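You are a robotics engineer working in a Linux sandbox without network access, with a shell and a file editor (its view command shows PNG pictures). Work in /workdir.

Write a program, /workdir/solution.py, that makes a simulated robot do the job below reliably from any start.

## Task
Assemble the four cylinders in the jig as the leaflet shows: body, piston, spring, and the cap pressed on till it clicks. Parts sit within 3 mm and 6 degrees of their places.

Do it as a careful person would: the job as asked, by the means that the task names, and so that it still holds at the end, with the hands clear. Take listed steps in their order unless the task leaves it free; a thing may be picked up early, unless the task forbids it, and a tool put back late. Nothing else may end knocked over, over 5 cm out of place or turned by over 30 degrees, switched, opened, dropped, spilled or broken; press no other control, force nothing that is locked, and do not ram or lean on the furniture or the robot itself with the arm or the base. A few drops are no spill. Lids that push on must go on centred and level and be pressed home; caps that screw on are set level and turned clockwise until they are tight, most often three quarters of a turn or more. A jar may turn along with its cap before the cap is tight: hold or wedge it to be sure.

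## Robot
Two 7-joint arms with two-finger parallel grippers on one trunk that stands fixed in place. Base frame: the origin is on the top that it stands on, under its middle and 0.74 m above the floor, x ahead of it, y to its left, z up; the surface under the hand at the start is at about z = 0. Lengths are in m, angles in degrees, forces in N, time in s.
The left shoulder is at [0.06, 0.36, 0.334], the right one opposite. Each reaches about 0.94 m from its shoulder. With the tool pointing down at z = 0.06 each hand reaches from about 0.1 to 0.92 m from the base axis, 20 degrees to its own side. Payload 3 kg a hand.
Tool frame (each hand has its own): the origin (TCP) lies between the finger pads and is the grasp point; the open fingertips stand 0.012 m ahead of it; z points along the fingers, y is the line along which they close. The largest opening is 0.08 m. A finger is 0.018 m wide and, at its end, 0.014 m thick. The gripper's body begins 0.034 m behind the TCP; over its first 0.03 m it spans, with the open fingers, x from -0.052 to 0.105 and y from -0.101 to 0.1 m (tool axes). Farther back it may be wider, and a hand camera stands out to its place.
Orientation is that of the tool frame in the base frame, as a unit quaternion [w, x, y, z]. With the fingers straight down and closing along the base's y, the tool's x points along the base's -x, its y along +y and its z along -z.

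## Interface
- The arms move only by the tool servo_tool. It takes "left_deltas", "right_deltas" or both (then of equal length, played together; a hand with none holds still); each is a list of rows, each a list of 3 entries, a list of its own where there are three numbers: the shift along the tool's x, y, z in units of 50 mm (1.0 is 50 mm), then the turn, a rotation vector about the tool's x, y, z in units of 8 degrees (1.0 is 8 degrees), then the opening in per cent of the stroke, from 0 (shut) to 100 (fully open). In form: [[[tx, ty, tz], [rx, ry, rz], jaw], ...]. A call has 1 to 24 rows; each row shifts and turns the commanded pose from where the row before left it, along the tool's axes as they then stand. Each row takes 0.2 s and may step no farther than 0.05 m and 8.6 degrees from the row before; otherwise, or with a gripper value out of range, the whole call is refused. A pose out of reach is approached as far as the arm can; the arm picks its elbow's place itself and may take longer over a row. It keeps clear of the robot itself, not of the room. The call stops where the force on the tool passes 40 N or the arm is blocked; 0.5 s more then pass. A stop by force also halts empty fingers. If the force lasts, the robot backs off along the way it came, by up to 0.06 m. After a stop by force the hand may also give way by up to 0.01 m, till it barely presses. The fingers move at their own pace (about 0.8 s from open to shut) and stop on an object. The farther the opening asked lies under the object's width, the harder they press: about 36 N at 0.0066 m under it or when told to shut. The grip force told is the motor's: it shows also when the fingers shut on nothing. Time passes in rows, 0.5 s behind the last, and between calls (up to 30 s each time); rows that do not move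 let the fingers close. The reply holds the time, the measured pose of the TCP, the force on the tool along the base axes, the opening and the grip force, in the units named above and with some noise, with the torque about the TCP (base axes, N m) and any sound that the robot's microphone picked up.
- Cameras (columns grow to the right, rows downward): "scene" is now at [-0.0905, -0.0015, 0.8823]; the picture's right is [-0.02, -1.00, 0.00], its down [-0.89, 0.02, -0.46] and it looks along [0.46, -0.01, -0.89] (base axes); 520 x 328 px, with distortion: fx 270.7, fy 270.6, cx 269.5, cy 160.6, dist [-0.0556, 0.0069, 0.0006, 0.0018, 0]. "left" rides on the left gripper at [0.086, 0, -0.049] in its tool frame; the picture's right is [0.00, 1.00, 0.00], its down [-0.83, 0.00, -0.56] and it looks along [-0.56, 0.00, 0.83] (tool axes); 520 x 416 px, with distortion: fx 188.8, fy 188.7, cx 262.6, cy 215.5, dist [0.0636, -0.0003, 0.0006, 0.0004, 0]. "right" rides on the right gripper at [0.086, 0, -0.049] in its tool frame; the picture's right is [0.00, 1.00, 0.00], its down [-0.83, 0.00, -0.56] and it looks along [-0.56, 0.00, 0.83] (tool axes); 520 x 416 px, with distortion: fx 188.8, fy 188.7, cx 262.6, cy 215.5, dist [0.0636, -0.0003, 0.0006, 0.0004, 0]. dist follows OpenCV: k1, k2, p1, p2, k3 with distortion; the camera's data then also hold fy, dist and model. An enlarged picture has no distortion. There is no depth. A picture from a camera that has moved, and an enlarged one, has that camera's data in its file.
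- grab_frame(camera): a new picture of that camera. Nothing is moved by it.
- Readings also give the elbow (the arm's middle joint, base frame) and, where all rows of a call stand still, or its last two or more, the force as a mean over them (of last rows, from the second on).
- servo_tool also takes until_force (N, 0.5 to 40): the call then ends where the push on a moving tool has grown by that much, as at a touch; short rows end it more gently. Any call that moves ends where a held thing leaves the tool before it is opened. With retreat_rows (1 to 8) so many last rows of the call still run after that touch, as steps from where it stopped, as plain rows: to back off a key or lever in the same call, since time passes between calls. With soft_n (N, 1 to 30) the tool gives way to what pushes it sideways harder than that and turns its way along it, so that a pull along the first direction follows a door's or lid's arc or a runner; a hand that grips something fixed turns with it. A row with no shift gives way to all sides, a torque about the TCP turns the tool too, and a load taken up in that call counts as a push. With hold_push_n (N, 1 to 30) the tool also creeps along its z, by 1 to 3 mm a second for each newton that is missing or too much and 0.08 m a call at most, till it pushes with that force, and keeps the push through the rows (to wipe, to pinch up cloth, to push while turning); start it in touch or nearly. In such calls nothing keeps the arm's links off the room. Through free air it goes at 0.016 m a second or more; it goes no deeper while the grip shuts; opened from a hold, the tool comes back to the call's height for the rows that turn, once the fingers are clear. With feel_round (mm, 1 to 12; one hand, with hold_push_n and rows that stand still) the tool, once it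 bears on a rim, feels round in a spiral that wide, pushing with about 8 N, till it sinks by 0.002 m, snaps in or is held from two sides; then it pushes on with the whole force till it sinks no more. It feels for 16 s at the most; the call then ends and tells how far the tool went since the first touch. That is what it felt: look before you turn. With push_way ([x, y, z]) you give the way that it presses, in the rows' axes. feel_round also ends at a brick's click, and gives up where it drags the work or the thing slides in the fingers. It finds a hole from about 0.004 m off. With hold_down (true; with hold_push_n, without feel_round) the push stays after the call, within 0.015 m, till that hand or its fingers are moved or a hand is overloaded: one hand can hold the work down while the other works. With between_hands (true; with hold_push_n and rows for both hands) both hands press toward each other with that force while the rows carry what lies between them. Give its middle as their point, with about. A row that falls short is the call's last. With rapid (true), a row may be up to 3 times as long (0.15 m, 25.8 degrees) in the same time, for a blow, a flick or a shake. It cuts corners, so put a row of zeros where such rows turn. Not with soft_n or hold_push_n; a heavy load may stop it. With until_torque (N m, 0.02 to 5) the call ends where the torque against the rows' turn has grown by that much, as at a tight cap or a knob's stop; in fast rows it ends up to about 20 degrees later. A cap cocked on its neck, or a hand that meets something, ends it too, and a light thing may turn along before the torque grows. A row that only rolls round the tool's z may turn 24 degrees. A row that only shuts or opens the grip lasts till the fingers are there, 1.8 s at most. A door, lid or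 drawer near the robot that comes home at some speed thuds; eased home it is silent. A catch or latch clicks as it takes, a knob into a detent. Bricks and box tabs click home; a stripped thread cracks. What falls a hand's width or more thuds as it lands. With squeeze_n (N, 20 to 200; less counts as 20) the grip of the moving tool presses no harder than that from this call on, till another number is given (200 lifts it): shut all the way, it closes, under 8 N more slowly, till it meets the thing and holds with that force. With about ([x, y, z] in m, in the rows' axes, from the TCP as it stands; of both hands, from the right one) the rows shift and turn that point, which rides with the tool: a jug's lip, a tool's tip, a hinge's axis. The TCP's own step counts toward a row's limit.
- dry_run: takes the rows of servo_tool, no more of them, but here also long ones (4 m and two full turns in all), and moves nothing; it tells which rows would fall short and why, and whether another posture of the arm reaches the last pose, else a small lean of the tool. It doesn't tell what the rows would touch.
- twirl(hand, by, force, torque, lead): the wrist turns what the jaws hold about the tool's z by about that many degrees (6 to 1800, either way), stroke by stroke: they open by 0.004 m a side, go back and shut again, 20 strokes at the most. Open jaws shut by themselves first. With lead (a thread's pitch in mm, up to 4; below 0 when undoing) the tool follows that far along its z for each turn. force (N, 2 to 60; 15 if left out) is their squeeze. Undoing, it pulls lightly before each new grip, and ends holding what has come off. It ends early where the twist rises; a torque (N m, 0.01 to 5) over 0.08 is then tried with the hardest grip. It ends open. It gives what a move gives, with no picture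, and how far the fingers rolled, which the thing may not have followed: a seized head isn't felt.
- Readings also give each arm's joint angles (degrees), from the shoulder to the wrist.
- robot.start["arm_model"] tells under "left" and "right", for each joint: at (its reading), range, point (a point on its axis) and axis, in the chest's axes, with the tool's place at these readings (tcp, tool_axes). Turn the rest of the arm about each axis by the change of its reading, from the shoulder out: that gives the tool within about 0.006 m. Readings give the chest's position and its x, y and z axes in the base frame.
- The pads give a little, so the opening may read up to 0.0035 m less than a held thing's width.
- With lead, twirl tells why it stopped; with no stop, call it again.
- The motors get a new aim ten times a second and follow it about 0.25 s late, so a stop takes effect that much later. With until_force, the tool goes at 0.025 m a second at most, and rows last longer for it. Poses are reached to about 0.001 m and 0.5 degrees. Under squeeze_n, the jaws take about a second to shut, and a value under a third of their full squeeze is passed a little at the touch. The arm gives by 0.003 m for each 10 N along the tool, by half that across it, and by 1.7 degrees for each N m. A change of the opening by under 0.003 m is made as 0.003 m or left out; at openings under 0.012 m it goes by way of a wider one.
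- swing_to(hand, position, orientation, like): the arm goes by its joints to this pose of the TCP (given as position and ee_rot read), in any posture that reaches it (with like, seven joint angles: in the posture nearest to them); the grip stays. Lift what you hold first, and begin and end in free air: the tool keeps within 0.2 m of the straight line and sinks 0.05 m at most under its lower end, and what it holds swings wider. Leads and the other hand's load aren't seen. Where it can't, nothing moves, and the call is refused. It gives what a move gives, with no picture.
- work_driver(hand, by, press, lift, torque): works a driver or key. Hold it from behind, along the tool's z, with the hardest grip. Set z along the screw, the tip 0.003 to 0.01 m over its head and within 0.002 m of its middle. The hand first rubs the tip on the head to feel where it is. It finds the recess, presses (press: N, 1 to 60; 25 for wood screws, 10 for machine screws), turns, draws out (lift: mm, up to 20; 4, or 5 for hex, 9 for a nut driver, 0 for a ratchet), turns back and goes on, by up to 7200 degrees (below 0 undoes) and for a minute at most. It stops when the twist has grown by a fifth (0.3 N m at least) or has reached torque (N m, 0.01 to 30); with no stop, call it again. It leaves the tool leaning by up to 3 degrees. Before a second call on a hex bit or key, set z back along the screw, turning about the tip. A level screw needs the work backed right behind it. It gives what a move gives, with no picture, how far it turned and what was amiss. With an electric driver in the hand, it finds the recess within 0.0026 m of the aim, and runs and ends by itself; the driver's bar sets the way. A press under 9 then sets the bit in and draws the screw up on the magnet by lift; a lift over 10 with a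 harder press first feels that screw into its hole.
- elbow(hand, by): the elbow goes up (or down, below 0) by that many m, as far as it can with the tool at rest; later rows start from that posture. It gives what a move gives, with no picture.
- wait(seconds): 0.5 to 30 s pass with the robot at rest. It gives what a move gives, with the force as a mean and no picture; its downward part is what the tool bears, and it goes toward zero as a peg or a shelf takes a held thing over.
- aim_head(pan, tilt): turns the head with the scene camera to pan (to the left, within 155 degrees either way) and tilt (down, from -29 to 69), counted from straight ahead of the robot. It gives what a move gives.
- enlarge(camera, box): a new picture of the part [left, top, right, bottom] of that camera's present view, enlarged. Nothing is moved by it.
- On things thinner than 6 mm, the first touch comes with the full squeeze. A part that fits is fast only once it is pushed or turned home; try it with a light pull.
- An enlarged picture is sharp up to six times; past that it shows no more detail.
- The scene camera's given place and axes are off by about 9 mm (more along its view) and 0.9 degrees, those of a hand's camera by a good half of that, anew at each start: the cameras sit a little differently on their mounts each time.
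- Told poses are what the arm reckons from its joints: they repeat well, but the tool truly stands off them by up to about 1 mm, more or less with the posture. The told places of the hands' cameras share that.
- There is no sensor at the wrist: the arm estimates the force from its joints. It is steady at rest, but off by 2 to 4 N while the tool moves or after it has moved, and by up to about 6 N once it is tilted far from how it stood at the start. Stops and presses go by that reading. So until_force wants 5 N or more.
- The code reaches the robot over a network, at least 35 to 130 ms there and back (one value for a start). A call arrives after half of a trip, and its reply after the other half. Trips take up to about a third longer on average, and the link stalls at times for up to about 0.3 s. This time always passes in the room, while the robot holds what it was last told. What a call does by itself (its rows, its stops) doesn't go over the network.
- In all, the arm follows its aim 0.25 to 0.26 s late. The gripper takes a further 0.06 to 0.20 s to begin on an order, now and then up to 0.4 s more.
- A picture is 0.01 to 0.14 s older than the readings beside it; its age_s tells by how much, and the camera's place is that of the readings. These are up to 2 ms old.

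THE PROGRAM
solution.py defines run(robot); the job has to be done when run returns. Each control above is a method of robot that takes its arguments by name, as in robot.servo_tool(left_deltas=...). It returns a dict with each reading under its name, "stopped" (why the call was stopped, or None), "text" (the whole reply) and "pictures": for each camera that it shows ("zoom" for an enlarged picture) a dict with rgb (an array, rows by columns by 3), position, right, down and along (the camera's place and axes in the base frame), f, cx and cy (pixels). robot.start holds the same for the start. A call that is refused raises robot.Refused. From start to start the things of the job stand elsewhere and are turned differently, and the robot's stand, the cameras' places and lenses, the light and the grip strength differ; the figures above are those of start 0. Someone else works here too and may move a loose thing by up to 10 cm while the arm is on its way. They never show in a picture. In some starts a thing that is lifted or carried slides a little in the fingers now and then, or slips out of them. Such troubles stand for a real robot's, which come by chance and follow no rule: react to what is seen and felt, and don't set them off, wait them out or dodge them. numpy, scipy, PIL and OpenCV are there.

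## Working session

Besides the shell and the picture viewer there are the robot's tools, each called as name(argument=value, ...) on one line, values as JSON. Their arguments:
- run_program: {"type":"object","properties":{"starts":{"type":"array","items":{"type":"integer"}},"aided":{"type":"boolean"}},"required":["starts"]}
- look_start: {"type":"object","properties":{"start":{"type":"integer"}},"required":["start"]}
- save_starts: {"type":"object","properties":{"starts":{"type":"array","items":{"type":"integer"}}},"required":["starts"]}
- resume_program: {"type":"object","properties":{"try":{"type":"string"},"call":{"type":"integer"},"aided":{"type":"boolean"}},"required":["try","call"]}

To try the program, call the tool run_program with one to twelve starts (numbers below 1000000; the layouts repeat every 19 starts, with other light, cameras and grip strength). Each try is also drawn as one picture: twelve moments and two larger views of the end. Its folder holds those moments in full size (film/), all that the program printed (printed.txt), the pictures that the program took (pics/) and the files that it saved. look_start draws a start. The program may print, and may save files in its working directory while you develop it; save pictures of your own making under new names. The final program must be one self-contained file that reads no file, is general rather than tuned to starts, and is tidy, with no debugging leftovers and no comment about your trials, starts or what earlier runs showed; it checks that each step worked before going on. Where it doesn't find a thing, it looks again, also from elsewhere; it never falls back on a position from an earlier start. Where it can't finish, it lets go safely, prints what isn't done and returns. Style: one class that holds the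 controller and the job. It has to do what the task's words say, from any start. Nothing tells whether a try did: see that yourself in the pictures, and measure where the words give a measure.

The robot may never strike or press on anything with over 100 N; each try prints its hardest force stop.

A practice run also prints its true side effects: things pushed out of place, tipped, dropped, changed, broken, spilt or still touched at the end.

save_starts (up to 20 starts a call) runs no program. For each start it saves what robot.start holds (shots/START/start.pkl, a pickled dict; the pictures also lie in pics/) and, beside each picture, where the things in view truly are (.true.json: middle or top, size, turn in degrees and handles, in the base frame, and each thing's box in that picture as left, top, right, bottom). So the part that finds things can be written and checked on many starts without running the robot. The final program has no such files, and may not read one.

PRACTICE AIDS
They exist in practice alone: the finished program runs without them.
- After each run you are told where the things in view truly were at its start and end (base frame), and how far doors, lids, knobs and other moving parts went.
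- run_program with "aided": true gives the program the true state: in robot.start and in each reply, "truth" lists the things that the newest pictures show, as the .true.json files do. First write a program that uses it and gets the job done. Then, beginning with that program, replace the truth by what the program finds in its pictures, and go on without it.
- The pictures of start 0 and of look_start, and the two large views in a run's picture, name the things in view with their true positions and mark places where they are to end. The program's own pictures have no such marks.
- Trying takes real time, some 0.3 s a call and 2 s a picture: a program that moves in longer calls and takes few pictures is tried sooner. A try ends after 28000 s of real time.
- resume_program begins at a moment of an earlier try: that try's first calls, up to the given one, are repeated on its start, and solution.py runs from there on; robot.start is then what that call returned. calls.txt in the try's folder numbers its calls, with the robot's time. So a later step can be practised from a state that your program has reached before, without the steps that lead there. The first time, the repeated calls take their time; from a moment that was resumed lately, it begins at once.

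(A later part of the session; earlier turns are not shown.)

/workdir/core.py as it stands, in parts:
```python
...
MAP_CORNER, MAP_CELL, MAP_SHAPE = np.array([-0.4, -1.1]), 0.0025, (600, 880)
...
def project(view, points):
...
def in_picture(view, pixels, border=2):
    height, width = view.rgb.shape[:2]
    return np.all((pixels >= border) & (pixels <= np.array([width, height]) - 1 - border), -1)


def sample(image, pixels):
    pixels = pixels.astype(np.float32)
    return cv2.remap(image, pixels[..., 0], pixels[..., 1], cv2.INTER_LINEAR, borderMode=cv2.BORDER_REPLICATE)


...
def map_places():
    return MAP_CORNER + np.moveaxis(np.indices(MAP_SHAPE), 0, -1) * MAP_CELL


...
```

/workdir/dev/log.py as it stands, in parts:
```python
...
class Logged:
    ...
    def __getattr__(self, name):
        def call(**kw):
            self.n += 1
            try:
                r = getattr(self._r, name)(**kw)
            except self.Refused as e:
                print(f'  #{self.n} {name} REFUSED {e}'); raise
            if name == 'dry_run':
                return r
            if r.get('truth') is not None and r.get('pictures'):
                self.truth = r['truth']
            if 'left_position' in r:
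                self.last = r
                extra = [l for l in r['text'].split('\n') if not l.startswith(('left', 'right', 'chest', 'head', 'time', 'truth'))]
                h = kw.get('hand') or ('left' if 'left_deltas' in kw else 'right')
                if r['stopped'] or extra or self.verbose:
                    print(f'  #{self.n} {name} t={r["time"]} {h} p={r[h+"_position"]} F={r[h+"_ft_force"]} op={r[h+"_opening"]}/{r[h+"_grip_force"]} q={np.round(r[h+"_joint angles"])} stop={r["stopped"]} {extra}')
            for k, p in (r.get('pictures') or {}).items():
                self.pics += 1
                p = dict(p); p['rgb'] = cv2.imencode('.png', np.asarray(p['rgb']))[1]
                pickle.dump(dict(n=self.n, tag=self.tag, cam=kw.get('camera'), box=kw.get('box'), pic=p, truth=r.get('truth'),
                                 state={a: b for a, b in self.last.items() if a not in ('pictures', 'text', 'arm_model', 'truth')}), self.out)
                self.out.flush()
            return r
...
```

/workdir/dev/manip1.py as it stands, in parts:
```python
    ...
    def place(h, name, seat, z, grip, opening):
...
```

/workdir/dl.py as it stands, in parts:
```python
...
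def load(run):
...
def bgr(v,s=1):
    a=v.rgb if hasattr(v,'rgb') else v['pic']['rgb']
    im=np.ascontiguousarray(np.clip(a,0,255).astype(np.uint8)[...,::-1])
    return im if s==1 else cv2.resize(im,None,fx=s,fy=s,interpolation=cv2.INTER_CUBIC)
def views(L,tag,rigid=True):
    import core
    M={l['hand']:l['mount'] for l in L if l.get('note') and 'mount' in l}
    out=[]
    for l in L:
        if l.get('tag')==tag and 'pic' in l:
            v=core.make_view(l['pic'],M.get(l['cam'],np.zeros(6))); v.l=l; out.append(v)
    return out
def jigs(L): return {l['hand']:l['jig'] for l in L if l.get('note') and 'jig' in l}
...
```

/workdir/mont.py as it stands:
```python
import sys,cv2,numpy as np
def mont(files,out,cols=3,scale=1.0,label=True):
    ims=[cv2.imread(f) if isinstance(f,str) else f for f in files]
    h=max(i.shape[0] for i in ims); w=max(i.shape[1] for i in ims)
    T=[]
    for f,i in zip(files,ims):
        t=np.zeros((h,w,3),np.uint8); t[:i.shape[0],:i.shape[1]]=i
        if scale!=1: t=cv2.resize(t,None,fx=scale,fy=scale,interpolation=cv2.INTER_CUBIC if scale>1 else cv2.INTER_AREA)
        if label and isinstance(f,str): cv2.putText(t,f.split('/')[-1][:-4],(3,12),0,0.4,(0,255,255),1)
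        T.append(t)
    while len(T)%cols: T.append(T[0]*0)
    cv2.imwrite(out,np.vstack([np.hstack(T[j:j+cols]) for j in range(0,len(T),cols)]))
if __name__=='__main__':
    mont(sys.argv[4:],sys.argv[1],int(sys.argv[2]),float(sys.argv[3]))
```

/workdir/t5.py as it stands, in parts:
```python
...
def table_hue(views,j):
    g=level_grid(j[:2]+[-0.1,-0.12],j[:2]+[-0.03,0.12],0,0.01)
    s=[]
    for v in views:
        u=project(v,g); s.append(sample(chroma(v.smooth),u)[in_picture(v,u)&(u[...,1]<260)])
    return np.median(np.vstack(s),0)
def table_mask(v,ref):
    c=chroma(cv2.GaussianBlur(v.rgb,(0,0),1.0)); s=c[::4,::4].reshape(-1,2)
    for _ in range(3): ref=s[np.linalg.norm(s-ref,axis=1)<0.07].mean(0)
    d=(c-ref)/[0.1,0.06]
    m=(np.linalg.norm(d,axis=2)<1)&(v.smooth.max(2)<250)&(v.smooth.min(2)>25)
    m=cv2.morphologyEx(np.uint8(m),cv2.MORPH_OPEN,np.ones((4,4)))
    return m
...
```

```bash
cd /workdir; sed -i "s/'time', 'truth'))/'time', 'truth', 'stops so far'))/" dev/log.py; grep -v "stop=None \['stops so far[^,]*,[^,]*\]$" runs/015_start0/printed.txt | sed "s/'size': [^]]*\], //; s/, 'box.*//; s/'name': //; s/'centre': //; s/'foot_top_z': //" | cut -c1-230 | head -170
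```

```text
left mount [ 2.9805  1.6402 -6.3638] [-0.2237 -0.6213 -0.2717] jig [260.8299 -20.7698  14.       0.3482]
right mount [ 1.5757  0.5547 -4.8054] [ 0.0023  0.4957 -0.1721] jig [261.6296 -19.4934  14.       1.3472]
[('black cylinder body', [0.368, 0.18, 0.041]), ('small silver piston', [0.397, -0.223, 0.024]), ('return spring', [0.39, 0.07, 0.007]), ('red cylinder body', [0.431, 0.343, 0.017]), ('large black piston', [0.277, -0.22, 0.024]), 
stand True
{'black cylinder body', [0.368, 0.18, 0.041], 'yaw': -90.0, 'tilt': 0, [0.028, 0.053]}
   lower True [0.3685 0.18   0.0569] [-0.6, -0.7, 0.9]
   grip 0.0394 27.9 [-0.6, -0.6, 0.9]
stand True
{'black cylinder body', [0.297, 0.081, 0.081], 'yaw': -109.0, 'tilt': 0, [0.068, 0.093]}
  #55 servo_tool t=83.3 left p=[0.2984, 0.0811, 0.0428] F=[-0.9, 1.4, 1.0] op=0.0394/27.9 q=[ 37.  14.   8. 160. -16.   7.  42.] stop=stopped in row 15 (left hand): the force on the tool changed by as much as was asked; the comman
   lower False [0.2984 0.0811 0.0428] [-0.9, 1.4, 1.0]
{'black cylinder body', [0.298, 0.081, 0.027], 'yaw': -109.0, 'tilt': 0, [0.014, 0.039]}
{'black cylinder body', [0.298, 0.081, 0.027], 'yaw': -109.0, 'tilt': 0, [0.014, 0.039]}
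stand True
{'red cylinder body', [0.431, 0.343, 0.017], 'yaw': -89.0, 'tilt': 0, [0.004, 0.029]}
   lower True [0.4313 0.343  0.0312] [0.1, 1.5, -0.3]
   grip 0.0394 28.6 [0.0, 1.5, -0.2]
stand True
{'red cylinder body', [0.298, 0.012, 0.081], 'yaw': -142.0, 'tilt': 1, [0.069, 0.094]}
  #82 servo_tool t=108.2 left p=[0.2978, 0.0132, 0.0412] F=[-1.0, 0.9, 1.4] op=0.0394/28.1 q=[ 39.  19.  12. 150. -19.  12.  44.] stop=stopped in row 17 (left hand): the force on the tool changed by as much as was asked; the comma
   lower False [0.2978 0.0132 0.0412] [-1.0, 0.9, 1.4]
{'red cylinder body', [0.298, 0.014, 0.027], 'yaw': -142.0, 'tilt': 0, [0.014, 0.039]}
{'red cylinder body', [0.298, 0.014, 0.027], 'yaw': -142.0, 'tilt': 0, [0.014, 0.039]}
stand False
{'silver cylinder body', [0.287, 0.341, 0.017], 'yaw': -89.0, 'tilt': 0, [0.004, 0.029]}
  #97 servo_tool t=135.4 left p=[0.2878, 0.3226, 0.0415] F=[0.7, -0.7, 1.1] op=0.0563/0.1 q=[-62. -42. 108. 173. 100.  40. -77.] stop=stopped in row 6 (left hand): the force on the tool changed by as much as was asked; the command
   lower False [0.2878 0.3226 0.0415] [0.7, -0.7, 1.1]
   grip 0.0 27.7 [0.6, 0.8, 4.1]
stand False
{'silver cylinder body', [0.278, 0.325, 0.017], 'yaw': -91.0, 'tilt': 0, [0.004, 0.029]}
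   lower True [ 0.2968 -0.0549  0.0379] [1.0, 0.2, 0.5]
{'silver cylinder body', [0.278, 0.325, 0.017], 'yaw': -91.0, 'tilt': 0, [0.004, 0.029]}
{'silver cylinder body', [0.278, 0.325, 0.017], 'yaw': -91.0, 'tilt': 0, [0.004, 0.029]}
stand False
{'black cylinder body', [0.359, 0.342, 0.017], 'yaw': -89.0, 'tilt': 0, [0.004, 0.029]}
   lower True [0.3592 0.3415 0.0319] [-1.2, 0.4, 0.0]
   grip 0.039 27.6 [0.2, 0.4, 1.3]
stand True
{'black cylinder body', [0.298, -0.122, 0.082], 'yaw': -158.0, 'tilt': 1, [0.069, 0.094]}
  #138 servo_tool t=177.8 left p=[0.2977, -0.1226, 0.0423] F=[0.8, 1.1, -0.2] op=0.039/27.9 q=[ 64.  29.  -1. 128.   0.  23. -30.] stop=stopped in row 13 (left hand): the force on the tool changed by as much as was asked; the comm
   lower False [ 0.2977 -0.1226  0.0423] [0.8, 1.1, -0.2]
{'black cylinder body', [0.298, -0.122, 0.027], 'yaw': -158.0, 'tilt': 1, [0.014, 0.039]}
{'black cylinder body', [0.298, -0.122, 0.027], 'yaw': -158.0, 'tilt': 0, [0.014, 0.039]}
stand True
{'small silver piston', [0.397, -0.223, 0.024], 'yaw': -91.0, 'tilt': 0, [0.004, 0.043]}
   lower True [ 0.3971 -0.2228  0.0423] [0.2, -0.9, -2.3]
   grip 0.0067 31.1 [0.2, -0.9, -2.1]
stand True
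{'small silver piston', [0.298, 0.082, 0.092], 'yaw': -52.0, 'tilt': 0, [0.073, 0.112]}
  #168 servo_tool t=214.8 right p=[0.2975, 0.0827, 0.0553] F=[0.4, -0.5, 0.6] op=0.0067/31.1 q=[ 38.  25.  21. 135. -24.  23.  47.] stop=stopped in row 4 (right hand): the force on the tool changed by as much as was asked; the com
   lower False [0.2975 0.0827 0.0553] [0.4, -0.5, 0.6]
{'small silver piston', [0.297, 0.082, 0.036], 'yaw': -51.0, 'tilt': 0, [0.017, 0.056]}
{'small silver piston', [0.297, 0.082, 0.037], 'yaw': -51.0, 'tilt': 0, [0.017, 0.056]}
stand True
{'large black piston', [0.457, -0.225, 0.024], 'yaw': -91.0, 'tilt': 0, [0.004, 0.043]}
   lower True [ 0.4566 -0.2254  0.0431] [0.0, 0.2, 0.1]
   grip 0.007 29.4 [-0.2, 0.2, 0.2]
stand True
{'large black piston', [0.299, 0.015, 0.091], 'yaw': -22.0, 'tilt': 1, [0.071, 0.11]}
  #197 servo_tool t=242.1 right p=[0.2991, 0.0148, 0.0558] F=[0.7, -1.4, 1.2] op=0.007/29.5 q=[ 32.  19.  22. 146. -25.  18.  18.] stop=stopped in row 4 (right hand): the force on the tool changed by as much as was asked; the comm
   lower False [0.2991 0.0148 0.0558] [0.7, -1.4, 1.2]
{'large black piston', [0.299, 0.015, 0.036], 'yaw': -22.0, 'tilt': 1, [0.017, 0.056]}
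{'large black piston', [0.299, 0.014, 0.037], 'yaw': -22.0, 'tilt': 0, [0.017, 0.056]}
stand False
{'large black piston', [0.277, -0.22, 0.024], 'yaw': -91.0, 'tilt': 0, [0.004, 0.043]}
   lower True [ 0.2775 -0.2205  0.0433] [-0.8, 0.2, 0.0]
   grip 0.0067 31.8 [-0.7, 0.0, 0.0]
stand False
{'large black piston', [0.299, 0.014, 0.037], 'yaw': -22.0, 'tilt': 0, [0.017, 0.056]}
   lower True [ 0.298  -0.0535  0.0531] [-1.1, -0.4, 2.2]
{'large black piston', [0.298, -0.054, 0.034], 'yaw': -91.0, 'tilt': 0, [0.014, 0.053]}
{'large black piston', [0.298, -0.054, 0.034], 'yaw': -91.0, 'tilt': 0, [0.014, 0.053]}
stand True
{'small silver piston', [0.337, -0.222, 0.024], 'yaw': -91.0, 'tilt': 0, [0.004, 0.043]}
   lower True [ 0.3372 -0.2217  0.0431] [-0.6, -0.4, 0.9]
   grip 0.007 28.5 [-1.5, -1.2, 1.4]
stand True
{'small silver piston', [0.298, -0.122, 0.092], 'yaw': -103.0, 'tilt': 1, [0.072, 0.111]}
  #255 servo_tool t=303.6 right p=[0.2986, -0.1213, 0.056] F=[0.0, 0.7, -0.7] op=0.007/28.3 q=[138.  47. -73. 158.  85.  44. -56.] stop=stopped in row 4 (right hand): the force on the tool changed by as much as was asked; the comm
   lower False [ 0.2986 -0.1213  0.056 ] [0.0, 0.7, -0.7]
{'small silver piston', [0.298, -0.122, 0.036], 'yaw': -103.0, 'tilt': 0, [0.017, 0.056]}
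{'small silver piston', [0.298, -0.122, 0.037], 'yaw': -103.0, 'tilt': 0, [0.017, 0.056]}
stand False
{'return spring', [0.521, -0.101, 0.007], 'yaw': -16.0, 'tilt': 0, [0.0, 0.014]}
  #268 servo_tool t=315.5 right p=[0.5209, -0.1, 0.0284] F=[0.7, 1.1, -0.9] op=0.0298/0.0 q=[ 96.  60. -61. 124.  77.  48. -60.] stop=stopped in row 3 (right hand): the force on the tool changed by as much as was asked; the comman
   lower False [ 0.5209 -0.1     0.0284] [0.7, 1.1, -0.9]
   grip 0.0 8.9 [0.6, 1.1, -0.6]
stand False
{'return spring', [0.39, 0.07, 0.007], 'yaw': 67.0, 'tilt': 90, [-0.003, 0.016]}
  #281 servo_tool t=326.3 right p=[0.2981, 0.082, 0.0682] F=[1.1, 0.3, 0.2] op=0.0/8.3 q=[129.  48. -63. 131.  66.  46. -26.] stop=stopped in row 8 (right hand): the force on the tool changed by as much as was asked; the commanded
   lower False [0.2981 0.082  0.0682] [1.1, 0.3, 0.2]
{'return spring', [0.39, 0.07, 0.007], 'yaw': 67.0, 'tilt': 90, [-0.003, 0.016]}
{'return spring', [0.39, 0.07, 0.007], 'yaw': 67.0, 'tilt': 90, [-0.003, 0.016]}
stand True
{'return spring', [0.512, 0.03, 0.007], 'yaw': 144.0, 'tilt': 0, [0.0, 0.014]}
   lower True [0.5119 0.03   0.0515] [0.4, -0.9, -0.1]
   grip 0.0 1.8 [0.4, -0.9, -0.1]
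stand False
{'return spring', [0.39, 0.07, 0.007], 'yaw': 67.0, 'tilt': 90, [-0.003, 0.016]}
   lower True [0.472  0.0272 0.1008] [-1.2, -0.4, 0.6]
{'return spring', [0.39, 0.07, 0.007], 'yaw': 67.0, 'tilt': 90, [-0.003, 0.016]}
{'return spring', [0.39, 0.07, 0.007], 'yaw': 67.0, 'tilt': 90, [-0.003, 0.016]}
stand True
{'return spring', [0.389, 0.241, 0.007], 'yaw': -171.0, 'tilt': 0, [0.0, 0.014]}
  #333 servo_tool t=413.9 left p=[0.3887, 0.241, 0.0166] F=[0.0, 0.3, 0.7] op=0.0301/0.0 q=[ 20.  18.   0. 161.   3.   0. -32.] stop=stopped in row 9 (left hand): the force on the tool changed by as much as was asked; the commande
   lower False [0.3887 0.241  0.0166] [0.0, 0.3, 0.7]
   grip 0.0128 25.7 [0.6, -0.2, 1.1]
  #341 servo_tool t=422.1 left p=[0.3671, 0.1653, 0.1061] F=[-0.3, 1.9, 1.4] op=0.0128/25.7 q=[115. -23. -95. 159. -52.  28.   5.] stop=stopped in row 2 (right hand): the force on the tool passed its limit at 40 N (the readings ar
  #342 servo_tool t=423.1 left p=[0.3662, 0.1672, 0.1188] F=[-1.2, 0.9, 0.9] op=0.0128/25.4 q=[108. -25. -88. 160. -52.  31.   5.] stop=stopped in row 2 (right hand): the force on the tool passed its limit at 40 N (the readings ar
stand False
{'return spring', [0.39, 0.07, 0.007], 'yaw': 67.0, 'tilt': 90, [-0.003, 0.016]}
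  #347 servo_tool t=424.6 left p=[0.3635, 0.1494, 0.1133] F=[0.2, -0.2, 0.2] op=0.0128/25.5 q=[115. -24. -93. 159. -50.  28.   4.] stop=stopped in row 3 (right hand): the force on the tool passed its limit at 46 N (the readings ar
  #348 servo_tool t=426.3 left p=[0.3598, 0.132, 0.1074] F=[0.9, 2.0, 0.1] op=0.0128/25.4 q=[122. -25. -98. 158. -50.  26.   3.] stop=stopped in row 6 (right hand): the force on the tool passed its limit at 48 N (the readings are 
  #349 servo_tool t=427.9 left p=[0.36, 0.1301, 0.107] F=[-0.2, 0.7, 0.3] op=0.0128/25.9 q=[123. -25. -99. 158. -50.  26.   2.] stop=stopped in row 5 (left hand): the force on the tool changed by as much as was asked (hand on the 
   lower False [0.36   0.1301 0.107 ] [-0.2, 0.7, 0.3]
{'return spring', [0.39, 0.07, 0.007], 'yaw': 67.0, 'tilt': 90, [-0.003, 0.016]}
  #352 servo_tool t=429.4 left p=[0.3601, 0.1303, 0.107] F=[1.5, 2.2, 1.5] op=0.0237/0.0 q=[123. -25. -99. 158. -49.  26.   3.] stop=None ['heard: thud', 'stops so far: 4, the hardest at 48 N']
  #353 servo_tool t=430.5 left p=[0.3579, 0.117, 0.1047] F=[1.0, 4.2, -0.5] op=0.0237/0.0 q=[ 127.  -26. -102.  157.  -49.   25.    3.] stop=stopped in row 3 (right hand): the force on the tool passed its limit at 50 N (the readin
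{'return spring', [0.39, 0.07, 0.007], 'yaw': 67.0, 'tilt': 90, [-0.003, 0.016]}
stand True
{'blue end cap', [0.423, -0.405, 0.01], 'yaw': -87.0, 'tilt': 0, [0.004, 0.016]}
   lower True [ 0.4233 -0.4049  0.0221] [-0.3, 0.9, -0.7]
   grip 0.0387 28.0 [-0.2, 0.8, -0.7]
stand False
{'blue end cap', [0.355, -0.408, 0.01], 'yaw': -87.0, 'tilt': 0, [0.004, 0.016]}
  #379 servo_tool t=464.6 right p=[0.298, 0.0825, 0.0551] F=[0.1, -2.0, 1.4] op=0.0384/27.4 q=[127.  48. -60. 130.  68.  45.  55.] stop=stopped in row 4 (right hand): the force on the tool changed by as much as was asked; the comm
   lower False [0.298  0.0825 0.0551] [0.1, -2.0, 1.4]
{'blue end cap', [0.297, 0.083, 0.043], 'yaw': -87.0, 'tilt': 0, [0.037, 0.05]}
{'blue end cap', [0.297, 0.083, 0.043], 'yaw': -87.0, 'tilt': 0, [0.037, 0.049]}
  #397 servo_tool t=480.9 right p=[0.297, 0.0824, 0.0929] F=[-0.1, -1.2, 0.1] op=0.0134/0.0 q=[131.  45. -66. 132.  62.  47.  58.] stop=None ['heard: snap', 'stops so far: 5, the hardest at 50 N']
{'blue end cap', [0.298, 0.083, 0.043], 'yaw': -87.0, 'tilt': 0, [0.037, 0.049]}
stand False
{'blue end cap', [0.355, -0.408, 0.01], 'yaw': -87.0, 'tilt': 0, [0.004, 0.016]}
   lower True [ 0.3557 -0.4086  0.022 ] [0.6, 0.4, -0.2]
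   grip 0.0384 28.1 [0.6, 0.7, 0.0]
stand True
{'blue end cap', [0.297, 0.013, 0.098], 'yaw': 38.0, 'tilt': 1, [0.092, 0.104]}
  #422 servo_tool t=511.6 right p=[0.2985, 0.0151, 0.0557] F=[0.0, 0.7, 2.3] op=0.0381/28.2 q=[ 58.  18.  -1. 147.   1.  16. -31.] stop=stopped in row 3 (right hand): the force on the tool changed by as much as was asked; the comm
   lower False [0.2985 0.0151 0.0557] [0.0, 0.7, 2.3]
{'blue end cap', [0.298, 0.014, 0.043], 'yaw': 38.0, 'tilt': 0, [0.037, 0.049]}
  #425 servo_tool t=513.1 right p=[0.2985, 0.0151, 0.0556] F=[0.1, 0.8, 1.4] op=0.0522/0.1 q=[ 58.  18.  -1. 147.   1.  16. -31.] stop=None ['heard: snap', 'stops so far: 5, the hardest at 50 N']
{'blue end cap', [0.298, 0.014, 0.043], 'yaw': 38.0, 'tilt': 0, [0.037, 0.049]}
{'blue end cap', [0.298, 0.015, 0.043], 'yaw': 38.0, 'tilt': 0, [0.037, 0.049]}
```

```bash
cd /workdir; grep -E "#3(8[0-9]|9[0-9]) |#42[2-6] " runs/015_start0/printed.txt | cut -c1-130; grep -E "#(55|168|333|379|422) " runs/015_start0/printed.txt | cut -c130-900; python3 - <<'E'
from dl import *
from mont import mont
L=load('runs/015_start0')
P=[l for l in L if 'pic' in l and l['tag'] not in ('cal','scene')]
print(len(P))
def lab(l):
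    im=bgr(l); cv2.putText(im,f"{l['n']} {l['tag']}",(3,14),0,0.5,(0,255,255),1); return im
Z=[l for l in P if l['tag'].endswith('z')]
print([(l['n'],l['tag']) for l in Z])
mont([lab(l) for l in Z[:7]+Z[7:14]+Z[28:35]+Z[35:42]],'v/a.png',7,0.55)
E
```

```text
  #382 servo_tool t=466.1 right p=[0.298, 0.0825, 0.0551] F=[-0.1, -1.4, 0.3] op=0.0515/0.1 q=[127.  48. -60. 130.  68.  45.  55.]
  #383 servo_tool t=467.2 right p=[0.2972, 0.0831, 0.0995] F=[0.0, -0.1, -0.3] op=0.0515/0.1 q=[132.  44. -67. 132.  61.  47.  58.
  #386 servo_tool t=469.5 right p=[0.2974, 0.0832, 0.0999] F=[0.8, -1.5, 0.7] op=0.0134/0.1 q=[132.  44. -67. 132.  61.  47.  58.]
  #387 servo_tool t=471.1 right p=[0.2978, 0.0823, 0.0716] F=[0.2, -0.2, -0.9] op=0.0134/0.0 q=[128.  47. -63. 131.  65.  46.  56.
  #388 servo_tool t=472.0 right p=[0.2979, 0.0825, 0.0703] F=[-0.8, 0.3, 0.3] op=0.0134/0.0 q=[128.  47. -62. 131.  65.  46.  56.]
  #389 servo_tool t=473.0 right p=[0.2979, 0.0823, 0.068] F=[-1.0, -1.4, -1.2] op=0.0134/0.0 q=[128.  47. -62. 131.  66.  46.  56.
  #390 servo_tool t=473.9 right p=[0.2979, 0.0824, 0.0665] F=[-0.7, -1.4, -1.5] op=0.0134/0.0 q=[128.  47. -62. 131.  66.  45.  56
  #391 servo_tool t=474.9 right p=[0.2981, 0.0821, 0.0641] F=[-1.4, -0.4, -0.9] op=0.0134/0.1 q=[128.  47. -62. 130.  66.  45.  55
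  #392 servo_tool t=475.9 right p=[0.2981, 0.0822, 0.0622] F=[0.1, -0.5, 0.0] op=0.0134/0.2 q=[127.  47. -61. 130.  66.  45.  55.]
  #393 servo_tool t=476.8 right p=[0.2983, 0.0824, 0.0618] F=[0.2, -0.6, 3.2] op=0.0134/0.0 q=[127.  47. -61. 130.  66.  45.  55.]
  #394 servo_tool t=477.8 right p=[0.2986, 0.0826, 0.0617] F=[-0.6, -1.9, 8.1] op=0.0134/0.0 q=[127.  47. -61. 130.  66.  45.  55.
  #395 servo_tool t=478.7 right p=[0.2987, 0.0826, 0.0615] F=[-0.4, -3.4, 13.7] op=0.0134/0.0 q=[127.  47. -61. 130.  66.  45.  55
  #396 servo_tool t=479.7 right p=[0.2988, 0.0826, 0.0614] F=[-1.7, -4.7, 19.2] op=0.0134/0.0 q=[127.  47. -61. 130.  66.  45.  55
  #397 servo_tool t=480.9 right p=[0.297, 0.0824, 0.0929] F=[-0.1, -1.2, 0.1] op=0.0134/0.0 q=[131.  45. -66. 132.  62.  47.  58.]
  #422 servo_tool t=511.6 right p=[0.2985, 0.0151, 0.0557] F=[0.0, 0.7, 2.3] op=0.0381/28.2 q=[ 58.  18.  -1. 147.   1.  16. -31.]
  #425 servo_tool t=513.1 right p=[0.2985, 0.0151, 0.0556] F=[0.1, 0.8, 1.4] op=0.0522/0.1 q=[ 58.  18.  -1. 147.   1.  16. -31.] 
  #426 servo_tool t=514.2 right p=[0.2975, 0.0142, 0.0993] F=[0.3, 0.6, -0.1] op=0.0522/0.1 q=[ 58.  10.  -0. 148.   1.  22. -31.]
stop=stopped in row 15 (left hand): the force on the tool changed by as much as was asked; the commanded pose now lies on the row's line, as far along as the tool got ["stopped in row 15 (left hand): the force on the tool changed by as much as was asked; the commanded pose now lies on the row's line, as far along as the tool got"]
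.] stop=stopped in row 4 (right hand): the force on the tool changed by as much as was asked; the commanded pose now lies on the row's line, as far along as the tool got ["stopped in row 4 (right hand): the force on the tool changed by as much as was asked; the commanded pose now lies on the row's line, as far along as the tool got"]
top=stopped in row 9 (left hand): the force on the tool changed by as much as was asked; the commanded pose now lies on the row's line, as far along as the tool got ["stopped in row 9 (left hand): the force on the tool changed by as much as was asked; the commanded pose now lies on the row's line, as far along as the tool got"]
] stop=stopped in row 4 (right hand): the force on the tool changed by as much as was asked; the commanded pose now lies on the row's line, as far along as the tool got ['stops so far: 5, the hardest at 50 N', "stopped in row 4 (right hand): the force on the tool changed by as much as was asked; the commanded pose now lies on the row's line, as far along as the tool got"]
] stop=stopped in row 3 (right hand): the force on the tool changed by as much as was asked; the commanded pose now lies on the row's line, as far along as the tool got ['stops so far: 5, the hardest at 50 N', "stopped in row 3 (right hand): the force on the tool changed by as much as was asked; the commanded pose now lies on the row's line, as far along as the tool got"]
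186
[(38, 'hoverz'), (43, 'openz'), (46, 'shutz'), (50, 'carryz'), (52, 'targetz'), (57, 'downz'), (61, 'afterz'), (65, 'hoverz'), (70, 'openz'), (73, 'shutz'), (77, 'carryz'), (79, 'targetz'), (84, 'downz'), (88, 'afterz'), (91, 'hoverz'), (99, 'openz'), (102, 'shutz'), (105, 'carryz'), (107, 'targetz'), (112, 'downz'), (116, 'afterz'), (119, 'hoverz'), (124, 'openz'), (127, 'shutz'), (133, 'carryz'), (135, 'targetz'), (140, 'downz'), (144, 'afterz'), (150, 'hoverz'), (155, 'openz'), (158, 'shutz'), (162, 'carryz'), (164, 'targetz'), (170, 'downz'), (174, 'afterz'), (179, 'hoverz'), (184, 'openz'), (187, 'shutz'), (191, 'carryz'), (193, 'targetz'), (199, 'downz'), (203, 'afterz'), (207, 'hoverz'), (212, 'openz'), (215, 'shutz'), (218, 'carryz'), (220, 'targetz'), (226, 'downz'), (230, 'afterz'), (237, 'hoverz'), (242, 'openz'), (245, 'shutz'), (249, 'carryz'), (251, 'targetz'), (257, 'downz'), (261, 'afterz'), (265, 'hoverz'), (270, 'openz'), (273, 'shutz'), (276, 'carryz'), (278, 'targetz'), (283, 'downz'), (287, 'afterz'), (291, 'hoverz'), (297, 'openz'), (300, 'shutz'), (306, 'carryz'), (308, 'targetz'), (320, 'downz'), (324, 'afterz'), (330, 'hoverz'), (335, 'openz'), (338, 'shutz'), (344, 'carryz'), (346, 'targetz'), (351, 'downz'), (355, 'afterz'), (362, 'hoverz'), (367, 'openz'), (370, 'shutz'), (373, 'carryz'), (375, 'targetz'), (381, 'downz'), (385, 'afterz'), (399, 'pressedz'), (402, 'hoverz'), (407, 'openz'), (410, 'shutz'), (416, 'carryz'), (418, 'targetz'), (424, 'downz'), (428, 'afterz'), (442, 'pressedz')]
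```

View /workdir/v/a.png

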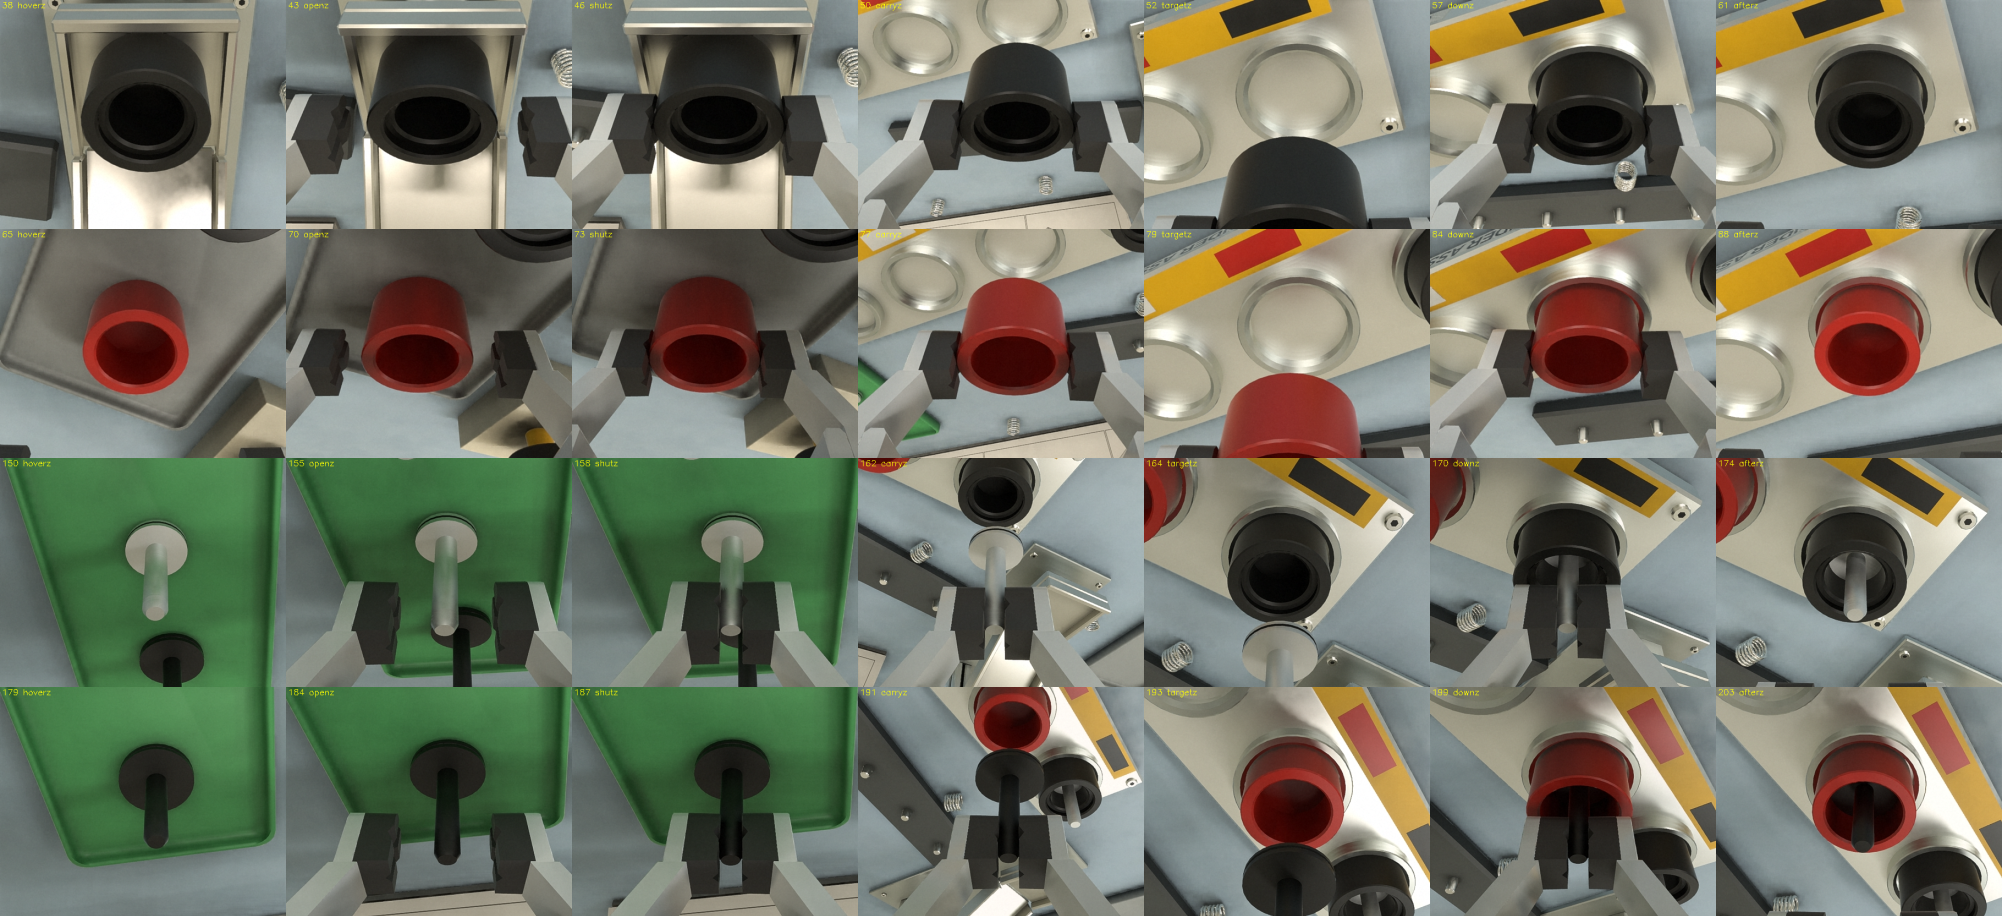

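```bash
cd /workdir; python3 - <<'E'
from dl import *
from mont import mont
L=load('runs/015_start0')
P={l['n']:l for l in L if 'pic' in l}
def lab(l):
    im=bgr(l); cv2.putText(im,f"{l['n']} {l['tag']}",(3,14),0,0.5,(0,255,255),1); return im
mont([lab(P[n]) for n in (330,335,338,344,367,370,373,375,381,385,399,442)],'v/a.png',4,0.9)
E
```

```text
(no output)
```

View /workdir/v/a.png

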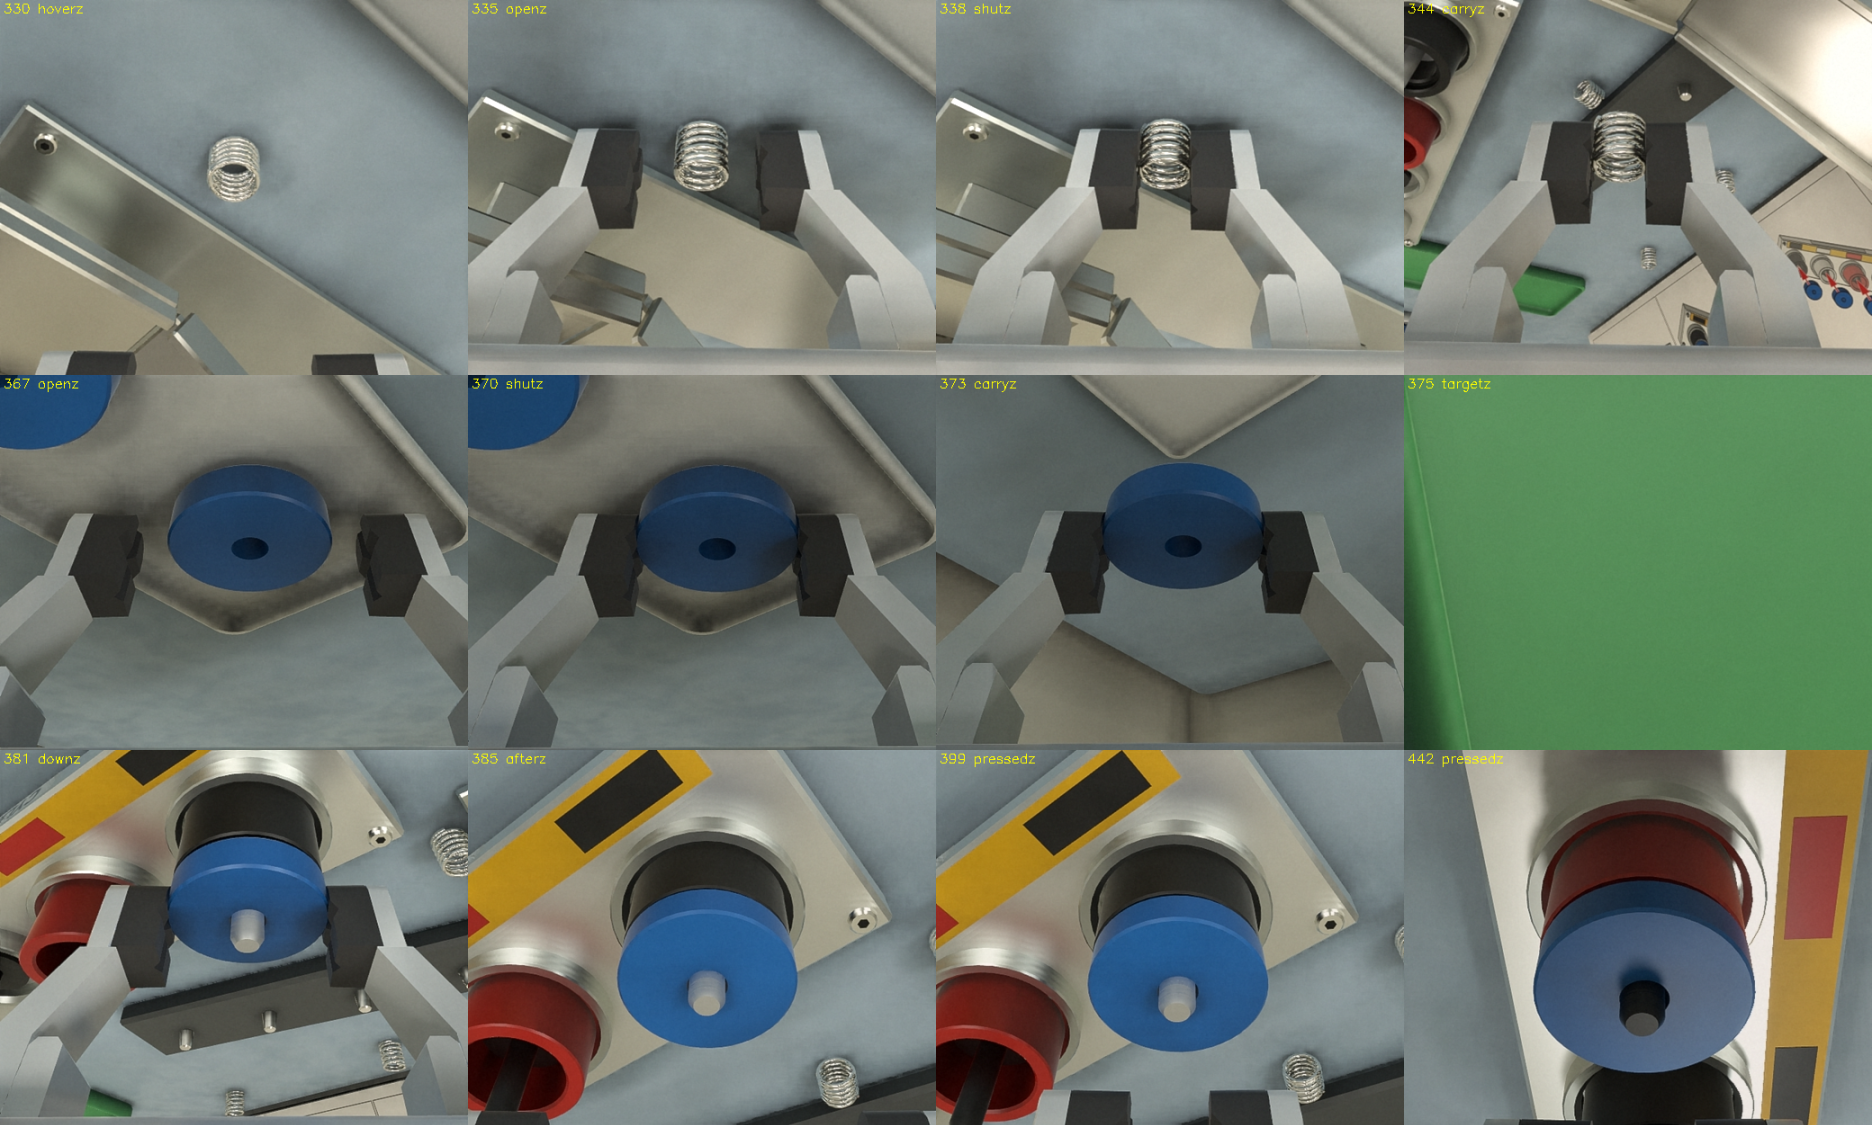

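```bash
cd /workdir; cat > cache.py <<'E'
import glob,pickle,os
from dl import *
os.makedirs('cache',exist_ok=True)
for r in glob.glob('runs/013_*')+glob.glob('runs/014_*'):
    s=int(r.split('start')[1]); os.system(f'ln -sfn /workdir/{r} cache/s{s}')
E
python3 cache.py; cat > t7.py <<'E'
from dl import *
from core import *
from mont import mont
import sys,time
exec(open('t5.py').read().split('ims=[]')[0])
ims=[]
for s in sys.argv[1:]:
    L=load('cache/s'+s); V=views(L,'survey')+views(L,'cal'); j=jigs(L)['left']
    t=time.time()
    ref={h:table_hue([v for v in V if v.l['cam']==h],j) for h in jigs(L)}
    P=np.dstack([map_places(),np.zeros(MAP_SHAPE)])
    Z=np.arange(0,0.27,0.005)
    M=[];OK=[];C=[]
    for v in V:
        u=project(v,P); ok=in_picture(v,u)&((P-v.place)@v.axes[:,2]>0.05)
        M.append((sample(np.float32(table_mask(v,ref[v.l['cam']])),u)>0.99)&ok)
        OK.append(ok&((u[...,1]<262)|((abs(u[...,0]-262)<62)&(u[...,1]<375))))
    best=np.full(MAP_SHAPE,9.);col=np.zeros(MAP_SHAPE+(3,))
    for v,ok in list(zip(V,OK))[:24]:
        d=np.linalg.norm(P[...,:2]-v.place[:2],axis=-1); w=ok&(d<best); best[w]=d[w]; col[w]=sample(v.rgb,project(v,P))[w]
    table=np.sum(M,0)>=2
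    sure=cv2.erode(np.uint8(table),np.ones((7,7)))>0
    free=np.zeros((len(Z),)+MAP_SHAPE,np.uint8); hid=free.copy()
    for v,m,ok in zip(V,M,OK):
        hides=np.uint8(sure&ok&(cv2.dilate(np.uint8(m),np.ones((5,5)))==0))
        both=np.dstack([np.uint8(m),hides])
        c=((v.place[:2]-MAP_CORNER)/MAP_CELL)[::-1]
        for k,z in enumerate(Z):
            if z>v.place[2]-0.03: break
            s=1-z/v.place[2]
            w=cv2.warpAffine(both,np.array([[s,0,c[0]*(1-s)],[0,s,c[1]*(1-s)]]),MAP_SHAPE[::-1],flags=cv2.INTER_NEAREST)
            free[k]+=w[...,0]; hid[k]+=w[...,1]
    print(time.time()-t)
    def top(occ): return np.where(occ.any(0),Z[::-1][np.argmax(occ[::-1],0)],0)
    upper=np.where((free>=1).any(0),Z[np.argmax(free>=1,0)],0.27)
    low=top((free<1)&(hid>=2)&(Z[:,None,None]<=upper+0.03))*~table
    def show(H):
        im=cv2.applyColorMap(np.uint8(np.clip(H/0.16,0,1)*255),cv2.COLORMAP_TURBO); im[(H==0)&~table]=128; return im
    for im in (np.uint8(col[...,::-1]),show(upper),show(low)):
        im=im[170:450,:][::-1,::-1]
        ims.append(im[:,int((1.1-j[1]-0.65)/MAP_CELL):int((1.1-j[1]+0.6)/MAP_CELL)].copy())
mont(ims,'v/a.png',3,1.3)
E
python3 t7.py 0 1 5 14
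```

```text
3.4935808181762695
3.3647971153259277
3.4625744819641113
3.5833897590637207
```

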